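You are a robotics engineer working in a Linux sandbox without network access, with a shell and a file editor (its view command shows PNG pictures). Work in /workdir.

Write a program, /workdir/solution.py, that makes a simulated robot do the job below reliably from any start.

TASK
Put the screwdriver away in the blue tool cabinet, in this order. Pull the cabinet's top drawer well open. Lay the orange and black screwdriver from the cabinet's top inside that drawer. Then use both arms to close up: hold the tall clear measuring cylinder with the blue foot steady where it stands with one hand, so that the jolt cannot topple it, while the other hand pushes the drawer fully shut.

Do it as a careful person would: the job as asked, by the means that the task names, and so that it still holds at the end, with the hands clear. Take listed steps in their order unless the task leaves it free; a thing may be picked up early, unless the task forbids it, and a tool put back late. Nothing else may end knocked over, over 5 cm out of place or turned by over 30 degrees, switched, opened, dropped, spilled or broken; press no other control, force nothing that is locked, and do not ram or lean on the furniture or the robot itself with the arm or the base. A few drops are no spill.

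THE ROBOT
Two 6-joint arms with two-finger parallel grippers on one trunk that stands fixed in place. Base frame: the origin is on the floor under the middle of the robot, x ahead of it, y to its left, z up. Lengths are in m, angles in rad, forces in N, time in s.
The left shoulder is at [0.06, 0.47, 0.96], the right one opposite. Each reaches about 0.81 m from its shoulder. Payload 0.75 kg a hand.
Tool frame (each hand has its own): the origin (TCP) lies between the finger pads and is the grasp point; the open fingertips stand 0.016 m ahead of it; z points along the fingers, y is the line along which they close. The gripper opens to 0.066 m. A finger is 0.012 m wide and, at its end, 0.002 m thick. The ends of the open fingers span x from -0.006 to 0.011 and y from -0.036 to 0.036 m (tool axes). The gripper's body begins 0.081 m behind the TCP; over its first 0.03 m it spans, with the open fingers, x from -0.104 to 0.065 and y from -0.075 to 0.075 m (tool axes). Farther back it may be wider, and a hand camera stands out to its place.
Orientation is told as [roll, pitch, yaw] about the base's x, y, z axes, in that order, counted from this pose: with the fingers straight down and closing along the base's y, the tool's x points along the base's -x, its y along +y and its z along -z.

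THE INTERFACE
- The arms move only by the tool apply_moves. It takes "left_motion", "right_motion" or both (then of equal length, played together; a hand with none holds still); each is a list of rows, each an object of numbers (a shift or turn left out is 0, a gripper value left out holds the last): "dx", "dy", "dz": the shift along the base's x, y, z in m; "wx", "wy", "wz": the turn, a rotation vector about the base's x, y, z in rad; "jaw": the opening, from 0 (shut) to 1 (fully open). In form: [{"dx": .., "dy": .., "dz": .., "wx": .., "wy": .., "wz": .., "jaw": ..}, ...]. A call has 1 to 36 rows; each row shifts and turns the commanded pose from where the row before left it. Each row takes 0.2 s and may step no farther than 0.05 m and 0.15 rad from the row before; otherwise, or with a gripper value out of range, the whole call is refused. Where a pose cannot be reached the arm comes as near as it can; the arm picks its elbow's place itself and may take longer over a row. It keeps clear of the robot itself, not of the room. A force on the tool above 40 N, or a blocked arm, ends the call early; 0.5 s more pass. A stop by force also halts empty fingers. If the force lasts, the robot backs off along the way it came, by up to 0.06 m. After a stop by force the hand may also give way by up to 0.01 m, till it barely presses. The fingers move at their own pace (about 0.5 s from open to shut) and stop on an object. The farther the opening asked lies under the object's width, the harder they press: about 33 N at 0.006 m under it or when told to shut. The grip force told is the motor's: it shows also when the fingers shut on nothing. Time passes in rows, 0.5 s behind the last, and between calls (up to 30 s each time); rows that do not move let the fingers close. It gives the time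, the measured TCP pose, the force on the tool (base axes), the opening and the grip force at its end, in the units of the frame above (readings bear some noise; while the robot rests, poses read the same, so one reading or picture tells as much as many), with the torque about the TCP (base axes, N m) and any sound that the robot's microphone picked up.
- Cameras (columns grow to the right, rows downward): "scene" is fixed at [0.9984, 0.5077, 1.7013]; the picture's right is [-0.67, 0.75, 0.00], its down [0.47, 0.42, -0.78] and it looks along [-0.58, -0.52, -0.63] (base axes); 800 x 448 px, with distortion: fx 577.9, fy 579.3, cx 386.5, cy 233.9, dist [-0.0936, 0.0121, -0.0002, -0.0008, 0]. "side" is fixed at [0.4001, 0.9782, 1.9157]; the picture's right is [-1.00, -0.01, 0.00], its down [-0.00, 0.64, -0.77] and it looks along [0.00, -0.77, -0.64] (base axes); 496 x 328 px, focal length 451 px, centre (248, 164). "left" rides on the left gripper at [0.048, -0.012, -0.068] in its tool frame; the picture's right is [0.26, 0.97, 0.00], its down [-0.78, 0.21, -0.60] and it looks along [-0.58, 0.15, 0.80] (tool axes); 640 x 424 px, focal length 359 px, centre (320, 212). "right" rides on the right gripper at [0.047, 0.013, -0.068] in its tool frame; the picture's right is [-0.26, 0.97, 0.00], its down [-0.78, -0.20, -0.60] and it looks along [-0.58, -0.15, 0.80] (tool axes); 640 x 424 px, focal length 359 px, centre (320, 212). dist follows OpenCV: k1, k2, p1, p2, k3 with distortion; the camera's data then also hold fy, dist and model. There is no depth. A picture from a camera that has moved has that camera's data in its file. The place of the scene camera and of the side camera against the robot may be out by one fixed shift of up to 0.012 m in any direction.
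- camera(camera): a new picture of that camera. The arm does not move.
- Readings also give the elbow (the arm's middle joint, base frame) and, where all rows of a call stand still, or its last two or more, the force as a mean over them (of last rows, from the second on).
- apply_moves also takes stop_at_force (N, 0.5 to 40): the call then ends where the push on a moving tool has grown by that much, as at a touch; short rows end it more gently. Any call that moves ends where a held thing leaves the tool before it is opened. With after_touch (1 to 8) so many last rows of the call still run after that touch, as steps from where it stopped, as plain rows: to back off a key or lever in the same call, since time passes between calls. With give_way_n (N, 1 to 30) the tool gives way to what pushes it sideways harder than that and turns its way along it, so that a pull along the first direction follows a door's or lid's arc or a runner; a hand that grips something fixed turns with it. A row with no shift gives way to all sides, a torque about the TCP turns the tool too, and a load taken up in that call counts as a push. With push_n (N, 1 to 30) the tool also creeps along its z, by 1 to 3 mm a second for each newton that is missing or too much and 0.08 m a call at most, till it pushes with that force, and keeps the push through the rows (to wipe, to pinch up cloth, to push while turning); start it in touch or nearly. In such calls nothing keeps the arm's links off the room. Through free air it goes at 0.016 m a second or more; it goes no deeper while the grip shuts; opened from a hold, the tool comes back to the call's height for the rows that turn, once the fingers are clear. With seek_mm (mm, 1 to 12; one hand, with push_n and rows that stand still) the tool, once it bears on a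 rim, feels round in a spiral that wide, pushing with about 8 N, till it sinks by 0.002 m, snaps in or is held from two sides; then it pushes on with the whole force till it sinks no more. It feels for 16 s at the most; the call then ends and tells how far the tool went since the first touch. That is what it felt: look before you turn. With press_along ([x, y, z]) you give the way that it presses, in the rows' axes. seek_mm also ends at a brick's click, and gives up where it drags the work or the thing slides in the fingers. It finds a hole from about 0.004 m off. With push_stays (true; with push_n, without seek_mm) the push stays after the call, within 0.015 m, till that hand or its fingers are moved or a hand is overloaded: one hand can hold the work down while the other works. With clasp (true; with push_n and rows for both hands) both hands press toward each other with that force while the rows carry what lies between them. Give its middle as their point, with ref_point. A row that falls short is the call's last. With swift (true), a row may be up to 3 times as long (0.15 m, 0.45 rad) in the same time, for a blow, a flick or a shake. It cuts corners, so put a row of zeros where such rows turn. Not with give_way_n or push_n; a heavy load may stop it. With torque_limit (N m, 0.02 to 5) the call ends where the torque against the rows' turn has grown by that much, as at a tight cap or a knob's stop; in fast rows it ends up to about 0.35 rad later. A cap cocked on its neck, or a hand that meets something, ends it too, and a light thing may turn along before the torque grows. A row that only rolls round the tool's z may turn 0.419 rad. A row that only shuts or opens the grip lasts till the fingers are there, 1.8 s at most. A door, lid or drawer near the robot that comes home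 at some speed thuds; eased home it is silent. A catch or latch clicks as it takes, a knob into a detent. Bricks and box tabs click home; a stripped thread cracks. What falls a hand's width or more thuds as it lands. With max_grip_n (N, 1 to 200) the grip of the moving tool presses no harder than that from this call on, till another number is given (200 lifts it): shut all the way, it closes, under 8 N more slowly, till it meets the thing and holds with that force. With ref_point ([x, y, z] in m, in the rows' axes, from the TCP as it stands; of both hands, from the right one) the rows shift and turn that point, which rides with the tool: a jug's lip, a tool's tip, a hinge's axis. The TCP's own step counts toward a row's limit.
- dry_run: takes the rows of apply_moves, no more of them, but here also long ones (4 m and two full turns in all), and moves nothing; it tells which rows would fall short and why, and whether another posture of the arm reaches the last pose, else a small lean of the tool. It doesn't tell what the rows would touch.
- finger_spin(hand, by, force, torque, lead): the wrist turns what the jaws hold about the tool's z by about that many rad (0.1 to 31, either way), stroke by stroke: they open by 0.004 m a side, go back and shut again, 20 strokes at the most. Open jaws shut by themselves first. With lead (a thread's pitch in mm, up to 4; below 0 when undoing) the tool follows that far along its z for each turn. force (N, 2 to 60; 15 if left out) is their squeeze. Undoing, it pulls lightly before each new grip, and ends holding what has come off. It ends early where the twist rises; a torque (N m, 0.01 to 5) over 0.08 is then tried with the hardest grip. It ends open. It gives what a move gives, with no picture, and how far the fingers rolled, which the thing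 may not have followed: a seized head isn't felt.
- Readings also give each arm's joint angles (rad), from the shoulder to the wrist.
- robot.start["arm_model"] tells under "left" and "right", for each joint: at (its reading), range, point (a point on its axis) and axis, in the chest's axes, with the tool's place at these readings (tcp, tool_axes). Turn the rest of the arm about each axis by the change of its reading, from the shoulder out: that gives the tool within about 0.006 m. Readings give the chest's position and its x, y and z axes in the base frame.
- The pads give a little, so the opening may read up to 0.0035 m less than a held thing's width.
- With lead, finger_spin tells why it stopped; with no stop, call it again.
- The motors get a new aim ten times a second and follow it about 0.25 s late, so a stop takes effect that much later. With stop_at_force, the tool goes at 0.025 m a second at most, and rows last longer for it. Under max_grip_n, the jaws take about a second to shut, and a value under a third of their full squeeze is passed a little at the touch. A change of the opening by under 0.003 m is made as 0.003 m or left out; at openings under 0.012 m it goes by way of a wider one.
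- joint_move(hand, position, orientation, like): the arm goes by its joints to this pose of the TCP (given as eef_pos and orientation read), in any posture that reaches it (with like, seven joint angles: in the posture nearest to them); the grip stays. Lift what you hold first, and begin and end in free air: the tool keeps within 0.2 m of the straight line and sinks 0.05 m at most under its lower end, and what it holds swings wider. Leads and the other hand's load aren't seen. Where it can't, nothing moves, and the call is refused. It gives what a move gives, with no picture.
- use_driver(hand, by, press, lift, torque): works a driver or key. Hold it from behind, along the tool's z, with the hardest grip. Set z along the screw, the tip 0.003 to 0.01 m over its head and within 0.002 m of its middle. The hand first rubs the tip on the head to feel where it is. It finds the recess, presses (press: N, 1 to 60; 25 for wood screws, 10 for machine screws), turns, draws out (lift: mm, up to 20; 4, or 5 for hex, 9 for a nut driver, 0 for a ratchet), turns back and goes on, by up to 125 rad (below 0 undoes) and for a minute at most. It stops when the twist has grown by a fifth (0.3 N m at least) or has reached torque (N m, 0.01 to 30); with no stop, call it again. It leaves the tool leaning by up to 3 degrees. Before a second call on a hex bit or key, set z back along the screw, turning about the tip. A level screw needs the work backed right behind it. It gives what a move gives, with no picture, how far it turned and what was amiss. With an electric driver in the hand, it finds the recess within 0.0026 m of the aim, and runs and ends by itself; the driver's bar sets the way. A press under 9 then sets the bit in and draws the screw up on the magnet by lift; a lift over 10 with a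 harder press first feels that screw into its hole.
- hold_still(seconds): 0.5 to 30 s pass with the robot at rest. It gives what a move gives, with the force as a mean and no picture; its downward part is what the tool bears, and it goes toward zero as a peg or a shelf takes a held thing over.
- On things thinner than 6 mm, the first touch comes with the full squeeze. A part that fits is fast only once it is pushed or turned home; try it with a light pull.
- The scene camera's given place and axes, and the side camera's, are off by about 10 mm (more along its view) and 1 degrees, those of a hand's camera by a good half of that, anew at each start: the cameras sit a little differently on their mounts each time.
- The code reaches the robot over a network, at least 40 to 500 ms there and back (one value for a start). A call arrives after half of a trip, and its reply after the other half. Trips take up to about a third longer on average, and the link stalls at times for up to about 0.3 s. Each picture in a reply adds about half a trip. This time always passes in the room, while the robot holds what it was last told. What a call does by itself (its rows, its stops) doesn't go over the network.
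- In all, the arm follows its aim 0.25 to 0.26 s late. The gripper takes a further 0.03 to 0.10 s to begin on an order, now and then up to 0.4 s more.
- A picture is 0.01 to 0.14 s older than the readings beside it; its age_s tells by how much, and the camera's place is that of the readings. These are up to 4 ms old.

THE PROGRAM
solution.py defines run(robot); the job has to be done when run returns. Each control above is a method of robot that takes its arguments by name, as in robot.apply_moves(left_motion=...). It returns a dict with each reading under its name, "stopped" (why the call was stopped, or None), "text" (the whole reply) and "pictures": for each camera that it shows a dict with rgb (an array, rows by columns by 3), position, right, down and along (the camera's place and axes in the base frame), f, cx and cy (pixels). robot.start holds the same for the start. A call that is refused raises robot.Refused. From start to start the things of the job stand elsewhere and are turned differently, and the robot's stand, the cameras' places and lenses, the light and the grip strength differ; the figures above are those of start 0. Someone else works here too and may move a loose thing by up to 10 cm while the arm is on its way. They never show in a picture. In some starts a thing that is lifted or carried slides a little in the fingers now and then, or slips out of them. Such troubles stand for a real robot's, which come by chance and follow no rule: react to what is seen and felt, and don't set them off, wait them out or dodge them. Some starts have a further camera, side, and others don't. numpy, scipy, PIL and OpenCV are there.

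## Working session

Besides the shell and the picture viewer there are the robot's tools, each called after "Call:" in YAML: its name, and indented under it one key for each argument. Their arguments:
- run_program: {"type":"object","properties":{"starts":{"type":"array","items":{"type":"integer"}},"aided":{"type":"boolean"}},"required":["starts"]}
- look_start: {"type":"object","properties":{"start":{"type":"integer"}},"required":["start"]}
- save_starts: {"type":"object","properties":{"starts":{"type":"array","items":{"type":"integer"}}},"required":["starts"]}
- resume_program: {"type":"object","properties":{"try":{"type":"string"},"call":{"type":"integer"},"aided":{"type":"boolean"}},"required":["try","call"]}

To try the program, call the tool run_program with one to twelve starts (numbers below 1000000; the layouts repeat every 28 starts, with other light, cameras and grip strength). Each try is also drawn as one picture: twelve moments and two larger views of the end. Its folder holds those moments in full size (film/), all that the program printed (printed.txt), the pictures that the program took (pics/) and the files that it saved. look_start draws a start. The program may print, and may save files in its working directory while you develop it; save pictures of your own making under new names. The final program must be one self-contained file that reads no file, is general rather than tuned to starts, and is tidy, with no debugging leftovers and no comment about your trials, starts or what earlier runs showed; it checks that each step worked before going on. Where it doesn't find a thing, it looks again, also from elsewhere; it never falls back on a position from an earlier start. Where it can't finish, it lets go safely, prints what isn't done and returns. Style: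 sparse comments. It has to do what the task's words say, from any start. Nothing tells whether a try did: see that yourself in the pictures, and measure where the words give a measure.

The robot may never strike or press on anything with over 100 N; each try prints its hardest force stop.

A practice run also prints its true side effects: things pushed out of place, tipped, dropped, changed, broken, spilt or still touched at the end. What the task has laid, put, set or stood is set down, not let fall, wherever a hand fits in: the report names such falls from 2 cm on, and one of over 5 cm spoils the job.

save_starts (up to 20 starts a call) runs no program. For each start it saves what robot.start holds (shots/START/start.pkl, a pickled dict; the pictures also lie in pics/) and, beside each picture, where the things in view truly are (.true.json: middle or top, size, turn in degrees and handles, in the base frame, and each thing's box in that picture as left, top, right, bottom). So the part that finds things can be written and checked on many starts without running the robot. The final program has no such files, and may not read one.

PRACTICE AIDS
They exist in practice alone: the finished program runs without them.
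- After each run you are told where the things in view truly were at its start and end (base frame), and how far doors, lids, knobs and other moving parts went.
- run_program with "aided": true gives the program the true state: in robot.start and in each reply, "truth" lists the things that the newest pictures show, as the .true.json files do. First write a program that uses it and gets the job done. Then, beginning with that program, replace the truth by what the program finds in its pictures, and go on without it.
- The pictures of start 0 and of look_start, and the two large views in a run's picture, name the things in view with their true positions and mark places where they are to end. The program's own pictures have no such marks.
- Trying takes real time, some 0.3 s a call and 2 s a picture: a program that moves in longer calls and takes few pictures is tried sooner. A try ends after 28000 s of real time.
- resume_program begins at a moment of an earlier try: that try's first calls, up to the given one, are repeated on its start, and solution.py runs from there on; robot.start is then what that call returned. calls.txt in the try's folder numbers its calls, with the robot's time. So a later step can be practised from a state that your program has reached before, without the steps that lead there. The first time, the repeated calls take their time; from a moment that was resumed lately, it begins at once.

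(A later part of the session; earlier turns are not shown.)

```bash
cd /workdir; cat > sec.sh <<'EOF'
#!/bin/bash
# sec.sh dir from to : part of a log
awk "/$2/{p=1} p{print} /$3/{if(p&&!/$2/)exit}" $1/log.txt | grep -v "find_cylinder\|cost [23][0-9][0-9]\." | cut -c1-${4:-150}
EOF
chmod +x sec.sh; grep -H "STOP\|HEARD\|REFUSED" runs/011_*/log.txt | cut -c6-260; ./sec.sh runs/011_start2 '<< open_drawer' '>> close_up'
```

```text
011_start10/log.txt:REFUSED joint_move left it found no way there; nothing moved
011_start10/log.txt: 84 t 135.4 apply l n 3 [0.5543, -0.0295, 0.9156] F [-14.0, 12.8, 5.7] w 0.0106 0.0  HEARD click
011_start10/log.txt: 87 t 139.8 apply l n 3 [0.5589, -0.0335, 0.9144] F [-2.0, 0.4, 0.7] w 0.0109 1.0 STOP stopped in row 3 (left hand): the force on the tool passed its limit at 40 N (the readings are from after the 
011_start14/log.txt: 74 t  85.2 apply r n 8 [0.7575, -0.2199, 0.9909] F [15.0, 6.7, 3.8] w 0.0333 0.0 STOP stopped in row 1 (right hand): the force on the tool passed its limit at 40 N (the readings are from after the
011_start14/log.txt:REFUSED joint_move left it found no way there; nothing moved
011_start14/log.txt:REFUSED joint_move left it found no way there; nothing moved
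011_start14/log.txt:REFUSED joint_move left it found no way there; nothing moved
011_start14/log.txt:141 t 165.5 apply l n 3 [0.5173, 0.0093, 0.9161] F [-12.7, 13.5, 4.5] w 0.0098 0.1  HEARD click
011_start14/log.txt:145 t 170.2 apply l n 3 [0.5229, 0.0034, 0.9145] F [-3.5, 5.2, 2.2] w 0.0098 0.6 STOP stopped in row 3 (left hand): the force on the tool passed its limit at 40 N (the readings are from after the 
011_start16/log.txt: 80 t 142.5 apply l n 3 [0.5557, 0.2543, 0.9013] F [-13.9, 3.1, 6.9] w 0.0103 0.1  HEARD click
011_start2/log.txt: 49 t  69.0 apply r n 8 [0.3523, 0.0671, 0.9373] F [-2.7, -8.1, -2.1] w 0.0 21.4 STOP stopped in row 6 (right hand): the held thing left the tool; the commanded pose is now the measured one
011_start2/log.txt:108 t 142.7 apply l n 3 [0.5352, 0.1684, 0.9167] F [-13.1, 8.0, 5.4] w 0.0099 0.0  HEARD click
011_start2/log.txt:113 t 148.6 apply l n 3 [0.5424, 0.16, 0.9168] F [-6.6, 4.4, 2.5] w 0.0101 0.5 STOP stopped in row 3 (left hand): the force on the tool passed its limit at 40 N (the readings are from after the 
011_start26/log.txt: 81 t 113.3 apply l n 3 [0.5369, 0.0296, 0.9115] F [-12.7, 11.7, 3.5] w 0.0098 0.0  HEARD click
011_start9/log.txt: 80 t 112.4 apply l n 3 [0.5578, 0.1201, 0.9049] F [-13.5, 9.1, 4.5] w 0.0096 0.1  HEARD click
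<< open_drawer None
    find_driver [ 0.669 -0.103] yaw 140.6 z 0.96 m 1.40
    plan_pick left cost 6.5 [ 0.137  0.805 -0.147  0.201  0.006  0.032] tcp [ 0.56  -0.014  0.972]
    plan_pick right cost 2.7 [ 0.021  0.349 -0.65   0.618  0.008  0.031] tcp [ 0.648 -0.092  0.98 ]
    plan_lay right cost 1.2 [ 0.071  0.127 -3.2   -0.316] tcp [0.357 0.076 0.873]
    plan_lay left cost 113.0 [ 0.218  0.198 -2.896  0.04 ] tcp [0.091 0.097 0.864]
>> approach_driver
 27 t  44.3 apply r n 3 [0.3346, -0.2667, 1.2715] F [5.4, 4.0, 7.0] w 0.056 0.0 
 28 t  46.3 joint r n 0 [0.5851, -0.1167, 1.0672] F [-17.8, -15.0, -6.3] w 0.056 0.1 
 29 t  47.1 apply r n 1 [0.585, -0.1166, 1.0632] F [-1.3, -0.5, 3.2] w 0.056 0.0 
        miss [ 0.5 -0.1 -1.3] deg 0.2  q [ 0.67  0.53  0.97 -0.31  0.94 -1.6 ]
    error 032_right [2.4 4.3 3.7] [ 1.8 -0.5  2.2]
    find_driver [ 0.671 -0.102] yaw 140.0 z 0.96 m 1.69
    plan_pick right cost 2.8 [ 0.026  0.419 -0.696  0.607  0.008  0.031] tcp [ 0.646 -0.087  0.979]
 33 t  50.0 apply r n 7 [0.617, -0.0974, 1.019] F [-22.4, -18.5, -5.9] w 0.056 0.1 
        miss [0.9 1.9 5.6] deg 0.8  q [ 0.68  0.71  0.83 -0.39  0.92 -1.51]
    error 036_right [2.6 4.5 4.3] [ 1.8 -0.8  2.2]
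    find_driver [ 0.673 -0.102] yaw 140.0 z 0.96 m 1.70
    plan_pick right cost 2.8 [ 0.024  0.454 -0.697  0.596  0.008  0.032] tcp [ 0.649 -0.088  0.979]
 37 t  51.8 apply r n 2 [0.6173, -0.1006, 1.0083] F [3.3, 1.4, 5.1] w 0.056 0.0 
        miss [-0.4 -1.7 -4.7] deg 0.7  q [ 0.69  0.72  0.84 -0.45  0.92 -1.46]
<< approach_driver right cost 2.8 [ 0.024  0.454 -0.697  0.596  0.008  0.032] tcp [ 0.649 -0.088  0.979]
>> pick_driver
 38 t  53.8 apply r n 7 [0.6451, -0.0923, 0.9869] F [-26.6, -20.3, -5.7] w 0.056 0.2 
        miss [-1.3  0.6  1.5] deg 0.5 touch q [ 0.67  0.87  0.63 -0.41  0.95 -1.51]
 39 t  55.1 apply r n 3 [0.6473, -0.0916, 0.9866] F [7.1, 9.9, 19.9] w 0.0557 0.1 
        miss [ 0.8  1.  14.7] deg 1.5 touch q [ 0.67  0.86  0.67 -0.44  0.91 -1.49]
 40 t  57.5 apply r n 8 [0.6475, -0.0925, 0.9795] F [-8.9, -4.3, 6.4] w 0.0289 26.5 
 41 t  59.9 apply r n 9 [0.6315, -0.0932, 1.0247] F [-0.3, -0.5, -10.4] w 0.0277 24.0 
        miss [-1.   1.7 -2.1] deg 0.6  q [ 0.68  0.8   0.64 -0.4   1.   -1.54]
<< pick_driver True
>> lay_driver
    plan_lay right cost 1.2 [ 0.067  0.13  -3.2   -0.291] tcp [0.355 0.072 0.873]
 42 t  61.4 apply r n 3 [0.5873, -0.0541, 1.0366] F [26.0, 23.7, 5.0] w 0.0277 23.6 
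 43 t  63.9 apply r n 9 [0.4201, 0.0442, 1.0445] F [2.0, 1.7, -8.0] w 0.0277 23.5 
 44 t  65.3 apply r n 4 [0.3518, 0.0693, 1.0205] F [-3.6, -7.9, -0.9] w 0.0276 23.4 
 48 t  66.9 apply r n 2 [0.3521, 0.0679, 1.0097] F [12.8, 33.0, 5.5] w 0.0255 24.2 
        miss [-0.3  0.9  1.1] deg 0.6  q [ 1.19  0.69  0.79 -0.38  1.28 -1.81]
 49 t  69.0 apply r n 8 [0.3523, 0.0671, 0.9373] F [-2.7, -8.1, -2.1] w 0.0 21.4 STOP stopped in row 6 (right hand): the held thing left the tool; the
        miss [ 0.   0.  43.8] deg 0.7  q [ 1.19  0.69  1.02 -0.43  1.06 -1.71]
 50 t  71.0 apply r n 6 [0.3523, 0.0669, 0.9374] F [-2.1, -6.8, -2.5] w 0.05 0.1 
 51 t  72.9 apply r n 7 [0.3432, 0.0616, 0.9796] F [0.3, -0.9, -8.4] w 0.05 0.1 
        miss [-0.8 -0.1 -5.1] deg 0.3  q [ 1.2   0.64  0.98 -0.41  1.16 -1.74]
 52 t  73.9 apply r n 2 [0.3422, 0.0617, 1.0178] F [-10.1, -26.4, -8.3] w 0.05 0.0 
        miss [-0.4 -0.3  1.7] deg 0.4  q [ 1.2   0.65  0.84 -0.39  1.29 -1.8 ]
<< lay_driver False
    find_driver [0.405 0.046] yaw 174.7 z 0.852 m 1.86
    plan_pick left cost 7.0 [ 0.014 -0.239  0.912 -0.25   0.011  0.028] tcp [0.394 0.055 0.873]
    plan_pick right cost 0.2 [ 0.009  0.368 -0.117  0.463  0.003  0.034] tcp [0.395 0.046 0.87 ]
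    plan_lay right cost 1.2 [ 0.064  0.159  2.905 -0.263] tcp [0.354 0.051 0.869]
    plan_lay left cost 0.6 [ 0.102 -0.024 -2.807  0.04 ] tcp [0.456 0.202 0.877]
>> approach_driver
 56 t  76.4 apply r n 3 [0.3418, 0.0622, 1.0178] F [-4.8, -10.6, -1.0] w 0.0619 0.0 
 57 t  78.4 apply r n 7 [0.355, 0.0332, 0.958] F [-1.5, -1.6, 3.3] w 0.0619 0.1 
        miss [-0.1 -1.  -2.1] deg 0.3  q [ 1.15  0.71  0.87 -0.34  1.36 -1.87]
    find_driver [0.408 0.045] yaw 174.1 z 0.852 m 2.38
    plan_pick right cost 0.2 [ 0.008  0.364 -0.12   0.481  0.003  0.034] tcp [0.399 0.046 0.87 ]
 61 t  81.0 apply r n 6 [0.3832, 0.04, 0.9083] F [-10.0, -18.3, -0.1] w 0.0619 0.1 
        miss [2.1 1.6 3.6] deg 1.0  q [ 1.11  0.82  0.86 -0.34  1.26 -1.86]
    find_driver [0.409 0.046] yaw 174.1 z 0.852 m 2.53
    plan_pick right cost 0.2 [ 0.008  0.379 -0.123  0.471  0.003  0.035] tcp [0.4   0.047 0.87 ]
 65 t  82.8 apply r n 1 [0.381, 0.0368, 0.9013] F [14.8, 30.2, 0.2] w 0.0619 0.1 
        miss [-0.6 -2.5 -3.6] deg 0.9  q [ 1.12  0.81  0.89 -0.37  1.25 -1.85]
<< approach_driver right cost 0.2 [ 0.008  0.379 -0.123  0.471  0.003  0.035] tcp [0.4   0.047 0.87 ]
>> pick_driver
 66 t  84.7 apply r n 7 [0.3968, 0.045, 0.8709] F [-12.1, -24.1, 0.2] w 0.0619 0.1 
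        miss [0.2 2.8 3.2] deg 0.9 touch q [ 1.1   0.89  0.85 -0.36  1.19 -1.84]
 67 t  85.7 apply r n 2 [0.3974, 0.0455, 0.8694] F [-0.6, 6.6, 11.2] w 0.0621 0.6 
        miss [-0.2  3.9  7.1] deg 1.1 touch q [ 1.1   0.89  0.85 -0.37  1.18 -1.85]
 68 t  88.1 apply r n 8 [0.3984, 0.0434, 0.8677] F [-10.3, -19.3, 4.4] w 0.0333 27.2 
 69 t  90.5 apply r n 9 [0.3905, 0.0434, 0.9216] F [0.4, -0.5, -10.3] w 0.0333 27.2 
        miss [-0.1  2.2  1.3] deg 0.5  q [ 1.11  0.83  0.79 -0.35  1.3  -1.9 ]
<< pick_driver True
>> lay_driver
    plan_lay right cost 1.2 [ 0.067  0.156  2.941 -0.312] tcp [0.355 0.054 0.87 ]
 70 t  92.2 apply r n 5 [0.3502, 0.0489, 1.0116] F [14.1, 29.3, 4.1] w 0.0333 26.4 
 74 t  93.7 apply r n 1 [0.3539, 0.049, 1.0068] F [13.4, 31.1, 4.7] w 0.0333 26.8 
        miss [ 2.1 -0.5  1.8] deg 0.8  q [ 1.17  0.65  0.85 -0.36  1.3  -1.7 ]
 75 t  95.8 apply r n 8 [0.3503, 0.0511, 0.8911] F [1.5, 3.8, 4.3] w 0.0333 27.8 
        miss [-1.9  1.3  0.5] deg 0.6  q [ 1.17  0.7   1.16 -0.4   0.97 -1.57]
 76 t  97.8 apply r n 7 [0.3534, 0.0526, 0.8697] F [-0.4, 3.6, 14.2] w 0.0333 26.7 
        miss [ 2.1  2.6 12.9] deg 1.4 touch q [ 1.17  0.73  1.18 -0.44  0.91 -1.52]
 77 t  99.8 apply r n 6 [0.3548, 0.0571, 0.8731] F [1.3, 5.8, 11.4] w 0.0515 0.0 
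 78 t 101.8 apply r n 7 [0.3466, 0.0539, 0.9239] F [2.6, 6.2, -7.1] w 0.0532 0.1 
        miss [1.1 1.5 2.7] deg 0.5  q [ 1.18  0.65  1.15 -0.4   0.99 -1.57]
 79 t 103.4 apply r n 5 [0.3458, 0.0545, 1.0137] F [-9.3, -21.3, -7.5] w 0.0532 0.1 
        miss [-1.5  0.8 -2.8] deg 0.9  q [ 1.18  0.62  0.89 -0.35  1.26 -1.7 ]
<< lay_driver True
    find_driver [0.362 0.064] yaw 173.6 z 0.852 m 2.18
>> close_up
```

```bash
cd /workdir; ls; wc -l src/*; cat src/g_job.py
```

```text
build.sh
dev.py
exp
fitcab.py
fitfing.py
fixedcams.pkl
handviews.pkl
lags.py
mont.py
mounts.pkl
peek.py
pics
reach.py
runs
sec.sh
shots
slope.py
solution.py
src
start0
tab.py
testalign.py
testfind.py
testfixed.py
testplan.py
   98 src/a_geom.py
   84 src/b_view.py
  247 src/c_cab.py
  140 src/d_find.py
  185 src/e_arm.py
  211 src/f_plan.py
  339 src/g_job.py
   69 src/z_dev.py
 1373 total


# ---------------------------------------------------------------- the job

class Job:
    def __init__(self, robot):
        self.robot, self.link = robot, Link(robot)
        self.arms, self.world = self.link.arms, World(self.link.arms)
        self.camera_errors = {name: None for name in ('scene', 'side') if name in robot.start['pictures']}
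        self.shut_reading = 0.0

    # -- looking

    def picture(self, camera):
        return View(self.robot.camera(camera=camera)['pictures'][camera])

    def mask_arms(self, view, arms):
        eye = view.pose()[0]
        for arm in arms:
            middles, radii = (part[:FINGER_BALLS + 20] for part in arm.balls(arm.joints, arm.width))
            sizes = radii * view.focal[0] / np.linalg.norm(middles - eye, axis=1)
            for (u, v), size in zip(view.project(middles), sizes):
                cv2.circle(view.free, (int(u), int(v)), int(size) + 1, 0, -1)
        return view

    def fixed_views(self):
        views = []
        for name, error in self.camera_errors.items():
            view = self.picture(name)
            view.error = view.error if error is None else error
            self.mask_arms(view, self.arms)
            if error is not None or align(view, self.world.cabinet):
                self.camera_errors[name] = view.error
                views.append(view)
        return views

    def hand_view(self, arm):
        """The hand's picture, with the camera on its true mount and the hand's known error."""
        view = self.picture(arm.name)
        axes = view.axes.T @ arm.told_mount[1]
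        view.pivot = view.place - axes @ arm.told_mount[0]
        view.place, view.axes = view.pivot + axes @ arm.mount[0], arm.mount[1] @ axes.T
        mask_fingers(view, view.pivot, axes, arm.width)
        view.error, view.weight = np.r_[arm.shift, axes @ arm.twist], 2.0
        view.spread = np.array([0.004] * 3 + [1.2 * DEG] * 3) if arm.twist.any() else np.array([0.006] * 3 + [3 * DEG] * 3)
        return self.mask_arms(view, [self.world.other(arm)])

    def adopt_error(self, arm, view):
        arm.shift, arm.twist = view.error[:3], view.error[3:] @ arm.chain(arm.joints)[3]

    def look(self, *arms):
        """New views from the fixed cameras and these hands; they also renew the hands' errors and the cylinder's place."""
        views = self.fixed_views()
        for arm in arms:
            views.append(self.hand_view(arm))
            if align(views[-1], self.world.cabinet):
                self.adopt_error(arm, views[-1])
        self.world.cylinder = find_cylinder(views, self.world.cabinet) or self.world.cylinder
        return views

    def search(self, find, places, arms):
        """What `find` makes of the views, if need be with the hands' cameras turned to these places of the cabinet."""
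        found = find(self.look())
        for place in places:
            for arm in arms:
                if found is None:
                    self.travel(arm, plan_lookout(self.world, arm, self.world.cabinet.to_base(place)))
                    found = find(self.look(arm))
        return found

    def sight_driver(self, views):
        return find_driver(views, self.world.cabinet, self.world.opening, self.world.driver)

    # -- moving

    def travel(self, arm, goal):
        if abs(goal - arm.joints).max() > 0.08:
            for posture in self.world.route(arm, goal):
                arm.swing(posture)

    def park(self, arm):
        cabinet = self.world.cabinet
        self.travel(arm, plan_lookout(self.world, arm, cabinet.to_base([-0.2, 0, TOP]) if cabinet else level(0.0) + TOP * UP))

    # -- finding everything

    def calibrate(self, arm):
        """Finds the camera's true mount, with the floor behind the fingers."""
        for heading in (35, 55, 15) if arm.side > 0 else (-70, -50, -30):
            place = arm.shoulder + 0.32 * level(heading * DEG) + 0.2 * UP
            self.travel(arm, arm.solve(place, aim(heading * DEG, 95 * DEG), 1))
            view = self.picture(arm.name)
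            view.place, view.axes = arm.told_mount
            view.pivot = view.place
            if calibrate_mount(view, arm.width):
                arm.mount = view.pose()
                return

    def locate(self, views):
        cabinet, aligned = locate_cabinet(views, [guess for view in views for guess in guess_cabinets(view)])
        if cabinet:
            self.world.cabinet, self.world.cylinder = cabinet, find_cylinder(aligned, cabinet)

    def survey(self):
        world = self.world
        self.locate([self.mask_arms(View(self.robot.start['pictures'][name]), self.arms) for name in self.camera_errors])
        for arm in self.arms:
            self.calibrate(arm)
        fixed = {name: self.mask_arms(self.picture(name), self.arms) for name in self.camera_errors}
        if not world.cabinet:
            self.locate(list(fixed.values()))
        for arm in self.arms:
            self.park(arm)
        hands = {arm: self.hand_view(arm) for arm in self.arms}
        if not world.cabinet:
            self.locate(list(hands.values()))
        if not world.cabinet:
            raise Trouble('the cabinet is not to be seen')
        fixed, hands = ({key: view for key, view in views.items() if align(view, world.cabinet, 0.02)} for views in (fixed, hands))
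        views = [*fixed.values(), *hands.values()]
        if not views:
            raise Trouble("the cabinet's place is not certain")
        world.cabinet = settle_cabinet(views, world.cabinet)
        self.camera_errors.update({name: view.error for name, view in fixed.items()})
        for arm, view in hands.items():
            self.adopt_error(arm, view)
        world.cylinder = find_cylinder(views, world.cabinet) or world.cylinder
        self.shut_reading = measure_opening(views, world.cabinet, -0.01, 0.01) or 0.0

    # -- the drawer

    def sight_opening(self, expected, slack, arms):
        def measure(views):
            return measure_opening(views, self.world.cabinet, max(expected - slack, -0.01), expected + slack)

        found = self.search(measure, [(expected, 0, PULL_TOP)], arms)
        return None if found is None else found - self.shut_reading

    def open_drawer(self):
        world, out = self.world, self.world.cabinet.out
        for _ in range(4):
            grasp = min((plan_pull(world, arm, FULL_JAW) for arm in self.arms), key=lambda g: g.cost)
            if grasp.cost >= UNFIT:
                raise Trouble("neither hand reaches the drawer's pull")
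            arm, pull = grasp.arm, grasp.tcp + world.opening * out
            self.travel(arm, arm.solve(pull + 0.06 * out, grasp.axes, np.sign(grasp.postures[0, 4])))
            if arm.reach(pull + 0.04 * out, grasp.axes, 0.01):
                arm.glide(pull - 0.006 * out, grasp.axes, 0.006)
                arm.set_jaw(0)
                if 0.016 < arm.width < 0.034:
                    tcp, axes = arm.pose()
                    arm.glide(tcp + (WIDE_OPEN - world.opening) * out, axes, 0.014, touching=True)
                    world.opening += (arm.pose()[0] - tcp) @ out
                arm.set_jaw(FULL_JAW, 2)
                arm.back_off(0.05 * out)
            self.park(arm)
            seen = self.sight_opening(world.opening, 0.04, self.arms)
            seen = self.sight_opening(0.19, 0.19, self.arms) if seen is None else seen
            world.opening = world.opening if seen is None else max(seen, 0)
            if world.opening > WIDE_OPEN - 0.04:
                return
        raise Trouble('the drawer does not come out')

    # -- the screwdriver

    def locate_driver(self):
        middle = self.world.opening / 2
        places = [(-0.2, 0, TOP), (middle, 0.1, DRAWER_FLOOR), (-0.15, 0.25, TOP), (middle, -0.15, DRAWER_FLOOR), (-0.2, -0.25, TOP)]
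        self.world.driver = self.search(self.sight_driver, places, self.arms[::-1])
        if not self.world.driver:
            raise Trouble('the screwdriver is not to be seen')

    def approach_driver(self, grasp):
        """Brings the open hand near, looking on the way; the grasp as it then has to be, or None."""
        world, arm = self.world, grasp.arm
        arm.set_jaw(grasp.gape)
        self.travel(arm, grasp.postures[0])
        for stage in (0, 1):
            arm.reach(*arm.pose(grasp.postures[stage]), 0.01, 0.008, 0.01)
            seen = self.sight_driver(self.look(arm))
            if not seen or has_moved(world.driver, seen, 0.02) or abs(wrap(seen.pose[2] - world.driver.pose[2])) > 0.25:
                break
            world.driver = seen
            grasp = plan_pick(world, arm, grasp.choice)
            if grasp.cost >= UNFIT:
                break
        else:
            if arm.reach(*arm.pose(grasp.postures[1]), 0.006, 0.003, 0.006):
                return grasp
        arm.back_off(0.06 * UP)
        return None

    def holds_driver(self, arm):
        return arm.width > 0.0015

    def pick_driver(self, grasp):
        arm = grasp.arm
        arm.glide(*arm.pose(grasp.postures[2]), 0.006, touching=True)
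        arm.glide(grasp.tcp - 0.003 * UP, grasp.axes, 0.005, touching=True)
        arm.set_jaw(0, 6)
        if abs(arm.width - grasp.width) < 0.008 and self.holds_driver(arm):
            tcp, axes = arm.pose()
            arm.load = np.c_[(posed(self.world.driver.pose[None], DRIVER_BALLS[:, :3], self.world.driver.surface + AXIS_HEIGHT)[0]
                              - grasp.tcp) @ grasp.axes, DRIVER_BALLS[:, 3]]
            arm.glide(tcp + 0.035 * UP - 0.02 * axes[:, 2], axes, 0.007)
            if self.holds_driver(arm):
                return True
        self.let_go(arm, grasp.gape)
        return False

    def let_go(self, arm, width):
        arm.set_jaw(width, 4)
        arm.load = arm.load[:0]
        tcp, axes = arm.pose()
        arm.back_off(0.03 * UP - 0.02 * axes[:, 2], 0.008)
        arm.back_off(max(TOP + 0.06 - arm.pose()[0][2], 0.02) * UP, 0.02)

    def lay_driver(self, grasp):
        """Carries the screwdriver into the drawer and sets it down; False if it is lost on the way."""
        arm, lay = grasp.arm, plan_lay(self.world, grasp)
        for goal in self.world.route(arm, lay.postures[0]):
            count = int(abs((goal - arm.joints) * [1.6, 1.6, 1, 0.8, 0.8, 0.6]).max() / 0.06) + 2
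            arm.follow(line(arm.joints, goal, count)[1:])
            if not self.holds_driver(arm):
                break
        else:
            self.look(arm)
            arm.reach(lay.tcp + 0.14 * UP, lay.axes, 0.012, 0.01, 0.015)
        for rise, pace in ((0.025, 0.015), (-0.008, 0.005)):
            if self.holds_driver(arm):
                arm.glide(lay.tcp + rise * UP, lay.axes, pace, touching=rise < 0)
        held = self.holds_driver(arm)
        self.let_go(arm, min(grasp.width + 0.025, FULL_JAW))
        return held

    def stow_driver(self):
        world, laid = self.world, False
        self.locate_driver()
        for _ in range(10):
            plans = sorted((plan_pick(world, arm) for arm in self.arms), key=lambda g: g.cost)
            plans = [(g.cost + plan_lay(world, g).cost, g) for g in plans if g.cost < UNFIT]
            cost, grasp = min(plans, key=lambda plan: plan[0], default=(UNFIT, None))
            if cost >= UNFIT:
                raise Trouble('neither hand can take the screwdriver')
            self.park(world.other(grasp.arm))
            arm, grasp = grasp.arm, self.approach_driver(grasp)
            laid = grasp and self.pick_driver(grasp) and self.lay_driver(grasp)
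            world.driver = self.sight_driver(self.look(arm))
            if not world.driver:
                self.park(arm)
                self.locate_driver()
            if laid and world.driver.surface == DRAWER_FLOOR:
                return
        raise Trouble('the screwdriver cannot be kept in the hand')

    # -- closing up

    def sight_cylinder(self, views):
        return find_cylinder(views, self.world.cabinet)

    def hold_cylinder(self, arm):
        world = self.world
        arm.set_jaw(FULL_JAW)
        for _ in range(6):
            grasp = plan_hold(world, arm)
            if grasp.cost >= UNFIT:
                break
            self.travel(arm, grasp.postures[0])
            for stage in (0, 1):
                arm.reach(*arm.pose(grasp.postures[stage]), 0.012, 0.008, 0.015)
                before = world.cylinder
                seen = self.sight_cylinder(self.look(arm))
                grasp = plan_hold(world, arm, grasp.choice)
                if not seen or has_moved(before, seen, 0.02) or grasp.cost >= UNFIT:
                    break
            else:
                if all(arm.reach(*arm.pose(q), 0.007, 0.0025, 0.012) for q in grasp.postures[1:]):
                    arm.relax()
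                    arm.set_jaw(0, 1, force=8)
                    if abs(arm.width - grasp.width) < 0.01:
                        return
            self.release_cylinder(arm)
        raise Trouble('the cylinder cannot be held')

    def release_cylinder(self, arm):
        arm.set_jaw(FULL_JAW, 5)
        arm.back_off(-0.09 * arm.pose()[1][:, 2], 0.01)

    def push_drawer(self, grasp):
        """Pushes on the pull with the fingertips till the drawer goes no farther."""
        world, arm, out = self.world, grasp.arm, self.world.cabinet.out
        home = grasp.tcp + 0.016 * out - 0.003 * UP
        arm.reach(home + (world.opening + 0.02) * out, grasp.axes, 0.01, 0.006)
        if arm.glide(home + 0.014 * out, grasp.axes, 0.01, touching=True):
            for _ in range(20):
                before = arm.pose()[0]
                if not arm.nudge(-0.003 * out, 3) or (before - arm.pose()[0]) @ out < 0.001:
                    break
        world.opening = max((arm.pose()[0] - home) @ out, 0)
        arm.back_off(0.05 * out)

    def close_up(self):
        world, out = self.world, self.world.cabinet.out
        for arm in self.arms:
            self.park(arm)
        world.cylinder = self.search(self.sight_cylinder, [(-0.25, y, TOP) for y in (0.15, -0.15)], self.arms[::-1])
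        if not world.cylinder:
            raise Trouble('the cylinder is not to be seen')
        plans = [(plan_hold(world, arm), plan_pull(world, world.other(arm), FULL_JAW)) for arm in self.arms]
        hold, push = min(plans, key=lambda pair: pair[0].cost + pair[1].cost)
        if hold.cost + push.cost >= UNFIT:
            raise Trouble('the cylinder and the drawer cannot both be reached')
        push.arm.set_jaw(0.01)
        self.hold_cylinder(hold.arm)
        self.travel(push.arm, push.arm.solve(push.tcp + (world.opening + 0.05) * out, push.axes, np.sign(push.postures[0, 4])))
        for _ in range(3):
            self.push_drawer(push)
            seen = self.sight_opening(0, 0.06, [push.arm])
            world.opening = world.opening if seen is None else max(seen, 0)
            if world.opening < 0.004:
                break
        self.release_cylinder(hold.arm)
        for arm in self.arms:
            self.park(arm)
        if world.opening >= 0.004:
            raise Trouble('the drawer does not shut fully')


def run(robot):
    job = Job(robot)
    steps = [(job.survey, 'finding the cabinet'), (job.open_drawer, 'opening the drawer'),
             (job.stow_driver, 'laying the screwdriver in it'), (job.close_up, 'shutting it with the cylinder held')]
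    for number, (step, _) in enumerate(steps):
        try:
            step()
        except (Trouble, robot.Refused) as trouble:
            print(f'Stopped: {trouble}. Not done: ' + '; '.join(name for _, name in steps[number:]) + '.')
            return
    print('Done: the screwdriver lies in the shut top drawer.')
```

```bash
cd /workdir; cat src/e_arm.py; cat src/z_dev.py; cat build.sh
```

```text
# ---------------------------------------------------------------- the arms
# Joints: waist, shoulder, elbow, forearm roll, wrist pitch, hand roll. The pitch's sign is the wrist's `branch`.

UPPER_ARM, FOREARM, HAND, KINK, FULL_JAW = 0.3058, 0.300, 0.1997, 0.1962, 0.066
LOWEST = np.array([-2.9, -1.7, 0.45, -2.95, -1.75, -2.95])
HIGHEST = np.array([2.9, 1.17, 3.0, 2.95, 2.1, 2.95])

# Balls (x, y, z, radius) in tool axes that cover a shut finger and the rest of a hand.
FINGER = np.array([[-0.001, 0.001, 0.015, 0.001], [0.009, 0.001, 0.015, 0.001], [0.002, 0.004, 0.001, 0.007],
                   [0.001, 0.008, -0.018, 0.013], [-0.001, 0.014, -0.048, 0.021]])
PALM = np.array([[0.052, 0, -0.072, 0.018], [0.035, 0, -0.09, 0.02], [-0.082, 0, -0.103, 0.031], [-0.04, 0, -0.1, 0.026],
                 [0.01, 0, -0.125, 0.042], [0, 0, -0.165, 0.038]] + [[0, y, -0.093, 0.024] for y in (-0.056, -0.02, 0.02, 0.056)])
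FINGER_BALLS = 2 * len(FINGER)


def joint_lag(q, way):
    """How far the soft joints stand from their aim after moving up (1), down (-1) or not at all (0)."""
    lever = max(UPPER_ARM * math.sin(q[1] + KINK) + FOREARM * math.sin(q[1] + q[2]), 0.15)
    sag = np.array([0, 0.049 * lever + 0.0015, 0.010, 0, 0, 0])
    friction = np.array([0.004, 0.049 * lever - 0.0015, 0.013, 0.008, 0.006, 0.008])
    return sag - 0.9 * way * friction


class Link:
    """The robot with its newest readings."""

    def __init__(self, robot):
        self.robot, self.readings = robot, robot.start
        self.arms = [Arm(self, name) for name in ('left', 'right')]

    def call(self, control, **arguments):
        """False if the call was stopped; that eases both arms' aim."""
        self.readings = getattr(self.robot, control)(**arguments)
        if self.readings['stopped']:
            for arm in self.arms:
                arm.command = arm.joints - joint_lag(arm.joints, 0)
        return not self.readings['stopped']


class Arm:
    """One arm; its poses are true ones, that is, readings corrected by `shift` and (in tool axes) `twist`."""

    def __init__(self, link, name):
        side = 1 if name == 'left' else -1
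        self.link, self.name, self.side = link, name, side
        self.shoulder, self.signs = np.array([0.06, 0.47 * side, 0.96]), np.array([-side, 1, 1, -side, 1, -side])
        self.command = self.joints - joint_lag(self.joints, 0)
        self.shift, self.twist = np.zeros(3), np.zeros(3)
        self.load = np.zeros((0, 4))
        view = View(link.readings['pictures'][name])
        axes = Rotation.from_euler('xyz', self.reading('orientation')).as_matrix() @ DOWN
        self.mount = self.told_mount = ((view.place - self.reading('eef_pos')) @ axes, view.axes @ axes)
        self.palm = PALM.copy()
        self.palm[0, 1] = self.mount[0][1]

    def reading(self, what):
        return self.link.readings[f'{self.name}_{what}']

    @property
    def joints(self):
        return np.delete(self.reading('joint angles'), 2) * self.signs

    @property
    def width(self):
        return self.reading('width')

    def chain(self, q):
        """Elbow, wrist, TCP and tool axes as the motors would read them."""
        q = np.moveaxis(q, -1, 0)
        upper, fore = (rot_z(q[0]) @ rot_y(q[1] + bend) for bend in (KINK, q[2]))
        axes = fore @ rot_z(q[3]) @ rot_y(q[4]) @ rot_z(q[5])
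        elbow = self.shoulder + UPPER_ARM * upper[..., 2]
        wrist = elbow + FOREARM * fore[..., 2]
        return elbow, wrist, wrist + HAND * axes[..., 2], axes

    def pose(self, q=None):
        tcp, axes = self.chain(self.joints if q is None else q)[2:]
        return tcp + self.shift, axes @ turn(self.twist)

    def solve(self, tcp, axes, branch, span=None):
        """Joints for a pose, out of range if it is too far; with `span`, the pose is drawn in to that."""
        axes = axes @ turn(-self.twist)
        wrist = tcp - self.shift - HAND * axes[..., 2] - self.shoulder
        far = np.linalg.norm(wrist, axis=-1)
        slope, far = np.arccos(wrist[..., 2] / far), np.minimum(far, span or math.inf)
        upper, fore = (slope + way * np.arccos(np.clip((a * a + far * far - b * b) / (2 * a * far), -1, 1))
                       for way, a, b in ((-1, UPPER_ARM, FOREARM), (1, FOREARM, UPPER_ARM)))
        m = inverted(rot_z(bearing(wrist)) @ rot_y(fore)) @ axes
        return np.stack([bearing(wrist), upper - KINK, fore - upper + KINK - 5 * excess(far - UPPER_ARM - FOREARM),
                         np.arctan2(branch * m[..., 1, 2], branch * m[..., 0, 2]),
                         branch * np.arccos(m[..., 2, 2].clip(-1, 1)),
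                         np.arctan2(branch * m[..., 2, 1], -branch * m[..., 2, 0])], -1)

    def balls(self, q, width):
        """Middles and radii of balls that cover the fingers, the hand, the arm and its load, in that order."""
        (elbow, wrist, _, _), (tcp, axes) = self.chain(q), self.pose(q)
        fingers = FINGER[:, :3] + np.multiply.outer(width, [0, 0.5, 0])[..., None, :]
        tool = [tcp[..., None, :] + part @ inverted(axes)
                for part in (fingers, fingers * [1, -1, 1], self.palm[:, :3], self.load[:, :3])]
        links = [wrist + share * (elbow - wrist) for share in np.linspace(0, 1, 9)] + [(elbow + self.shoulder) / 2]
        middles = np.concatenate(tool[:3] + [np.stack(links, -2), tool[3]], -2)
        return middles, np.r_[FINGER[:, 3], FINGER[:, 3], PALM[:, 3], [0.04, 0.04], [0.035] * 7, 0.05, self.load[:, 3]]

    def play(self, rows, **options):
        return all(self.link.call('apply_moves', **{self.name + '_motion': rows[first:first + 36]}, **options)
                   for first in range(0, len(rows), 36))

    def steer(self, commands, **options):
        """Takes the arm's aim through these joint values, a row or more for each."""
        rows = []
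        for command in commands:
            (here, now), (there, then) = self.chain(self.command)[2:], self.chain(command)[2:]
            step, self.command = np.r_[there - here, turn_between(now, then)], command
            count = int(max(np.linalg.norm(step[:3]) / 0.045, np.linalg.norm(step[3:]) / 0.14)) + 1
            rows += [dict(zip(('dx', 'dy', 'dz', 'wx', 'wy', 'wz'), (step / count).tolist()))] * count
        return self.play(rows, **options)

    def relax(self):
        """Puts the aim where the joints' friction bears no load, so that the arm does not creep."""
        self.steer([self.joints - joint_lag(self.joints, np.array([0, 0.2, 0, 0, 0, 0]))])

    def nudge(self, shift, count, **options):
        """Shifts the aim on in small rows, whatever the tool does."""
        tcp, axes = self.pose(self.command)
        return self.steer(self.solve(line(tcp, tcp + shift, count + 1)[1:], axes, np.sign(self.command[4])), **options)

    def follow(self, path, touching=False):
        """Leads the joints along a path, with an aim that makes up for their lag."""
        anchor, way, commands = self.joints, np.zeros(6), []
        lag = anchor - self.command
        for q in path:
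            going = abs(q - anchor) > 0.002
            way, anchor = np.where(going, np.sign(q - anchor), way), np.where(going, q, anchor)
            lag = np.where(going, joint_lag(q, way), lag)
            commands.append(anchor - lag)
        finished = self.steer(commands)
        if finished and not touching:
            self.command = np.where(way != 0, self.joints - joint_lag(self.joints, way), self.command)
        return finished

    def glide(self, tcp, axes, pace, touching=False):
        """Moves the tool in a straight line, `pace` metres a row; False if it was stopped."""
        here, now = self.pose()
        swing = turn_between(now, axes)
        shares = np.linspace(0, 1, int(max(math.dist(here, tcp), np.linalg.norm(swing) / 4) / pace) + 2)[1:, None]
        path = self.solve(here + shares * (tcp - here), Rotation.from_rotvec(shares * swing).as_matrix() @ now,
                          np.sign(self.joints[4]), span=0.603)
        return self.follow(np.unwrap(np.vstack([self.joints, path]), axis=0)[1:], touching)

    def reach(self, tcp, axes, pace, within=0.003, rise=0.004):
        """Glides to a pose in free air and corrects what is left, sideways and in height; False if not close."""
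        target = np.array(tcp)
        for _ in range(4):
            self.glide(target, axes, pace)
            miss = self.pose()[0] - tcp
            if math.hypot(*miss[:2]) < within and abs(miss[2]) < rise:
                break
            target[2] = tcp[2] + miss[2] * (abs(miss[2]) < rise)
        return math.hypot(*miss[:2]) < within + 0.005 and abs(miss[2]) < rise + 0.005

    def back_off(self, shift, pace=0.012):
        tcp, axes = self.pose()
        return self.reach(tcp + shift, axes, pace, 0.015, 0.02)

    def swing(self, goal, splits=2):
        """Goes to a posture by the joints, in shorter stretches if the robot refuses."""
        start = self.joints
        command = goal - joint_lag(goal, np.sign(goal - start) * (abs(goal - start) > 0.02))
        tcp, axes = self.chain(command)[2:]
        try:
            if self.link.call('joint_move', hand=self.name, position=tcp.tolist(),
                              orientation=Rotation.from_matrix(axes @ DOWN).as_euler('xyz').tolist(),
                              like=np.insert(command * self.signs, 2, 0).tolist()):
                self.command = command
        except self.link.robot.Refused:
            if not splits:
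                raise
            self.swing((start + goal) / 2, splits - 1)
            self.swing(goal, splits - 1)

    def set_jaw(self, width, stages=1, force=200):
        openings = np.linspace(self.width, width, stages + 1)[1:] / FULL_JAW
        self.play([{'jaw': float(np.clip(o, 0, 1))} for o in openings] + [{'dx': 0.0}] * 2, max_grip_n=force)


# ================= development logging (not part of the final program)
import pickle, traceback, time as _time
np.set_printoptions(precision=3, suppress=True, linewidth=220)
_LOG, _REC, _N = [], [], [0]
def _log(*a): _LOG.append(' '.join(str(x) for x in a))
def _short(r):
    if isinstance(r, Grasp): return f'{r.arm.name} cost {r.cost:.1f} {r.choice} tcp {r.tcp}'
    if isinstance(r, Sighting): return f'{r.pose[:2].round(4)} yaw {wrap(r.pose[2]) / DEG:.1f} z {r.surface} m {r.match:.2f}'
    if isinstance(r, Cabinet): return f'{r.origin[:2].round(4)} {r.yaw / DEG:.2f}'
    if isinstance(r, list) and r and isinstance(r[0], np.ndarray): return f'{len(r)} legs'
    return r if isinstance(r, (bool, float, np.bool_, type(None))) else ''
def _wrapf(name):
    f = globals()[name]
    def g(*a, **k):
        r = f(*a, **k); _log('   ', name, _short(r)); return r
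    globals()[name] = g
for _n in ('find_driver', 'find_cylinder', 'measure_opening', 'plan_pull', 'plan_pick', 'plan_lay', 'plan_hold', 'calibrate_mount'): _wrapf(_n)
def _wrapm(cls, name):
    f = getattr(cls, name)
    def g(self, *a, **k):
        _log('>>', name); r = f(self, *a, **k); _log('<<', name, _short(r)); return r
    setattr(cls, name, g)
for _n in ('survey', 'open_drawer', 'approach_driver', 'pick_driver', 'lay_driver', 'hold_cylinder', 'push_drawer', 'release_cylinder', 'close_up'): _wrapm(Job, _n)
_call = Link.call
def _c(self, control, **kw):
    h = kw.get('hand') or ('left' if 'left_motion' in kw else 'right')
    try: r = _call(self, control, **kw)
    except Exception as e:
        _log('REFUSED', control, h, e); _N[0] += 1; raise
    _N[0] += 1; d = self.readings
    snd = ['HEARD', d['heard']] if 'heard' in d else []
    _log(f"{_N[0]:3d} t{d['time']:6.1f} {control[:5]} {h[0]} n{len(kw.get(h + '_motion', [])):2d}", np.array(d[h + '_eef_pos']).round(4).tolist(), 'F', d[h + '_wrist_force'], 'w', d[h + '_width'], d[h + '_grip_force'], 'STOP ' + str(d['stopped'])[:110] if d['stopped'] else '', *snd)
    _REC.append(('call', _N[0], control, kw, {k: v for k, v in d.items() if k != 'pictures'}))
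    return r
Link.call = _c
_glide = Arm.glide
def _g(self, tcp, axes, pace, touching=False):
    r = _glide(self, tcp, axes, pace, touching); p, R = self.pose()
    _log('        miss', ((p - tcp) * 1000).round(1), 'deg', round(np.linalg.norm(turn_between(R, axes)) / DEG, 1), 'touch' if touching else '', 'q', self.joints.round(2)); return r
Arm.glide = _g
_pic = Job.picture
def _p(self, camera):
    v = _pic(self, camera); _N[0] += 1; v.tag = f'{_N[0]:03d}_{camera}'; _REC.append(('view', v)); return v
Job.picture = _p
_adopt = Job.adopt_error
def _a(self, arm, view):
    _adopt(self, arm, view); _log('    error', view.tag, (arm.shift * 1000).round(1), (arm.twist / DEG).round(1))
Job.adopt_error = _a
_init = Job.__init__
_J = []
def _i(self, robot): _init(self, robot); _J.append(self)
Job.__init__ = _i
_run = run
def run(robot):
    try: _run(robot)
    except Exception:
        _log(traceback.format_exc()); print(traceback.format_exc()[-600:])
    finally:
        j = _J[0]; _log('cabinet', _short(j.world.cabinet), 'shut', j.shut_reading)
        open('log.txt', 'w').write('\n'.join(_LOG) + '\n')
        out = []
        for r in _REC:
            if r[0] == 'view':
                v = r[1]; r = ('view', {k: x for k, x in v.__dict__.items() if k not in ('rgb', 'light', 'blue', 'orange', 'free')}, cv2.imencode('.png', (v.free * 255).astype(np.uint8))[1])
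            out.append(r)
        c = j.world.cabinet
        pickle.dump((out, c and (*c.origin[:2], c.yaw)), open('rec.pkl', 'wb'))
#!/bin/bash
cd /workdir
if [ "$1" = final ]; then cat src/[a-g]_*.py > solution.py; else cat src/[a-g]_*.py src/z_dev.py $2 > solution.py; fi
python3 -c "import solution" && wc -l solution.py
```

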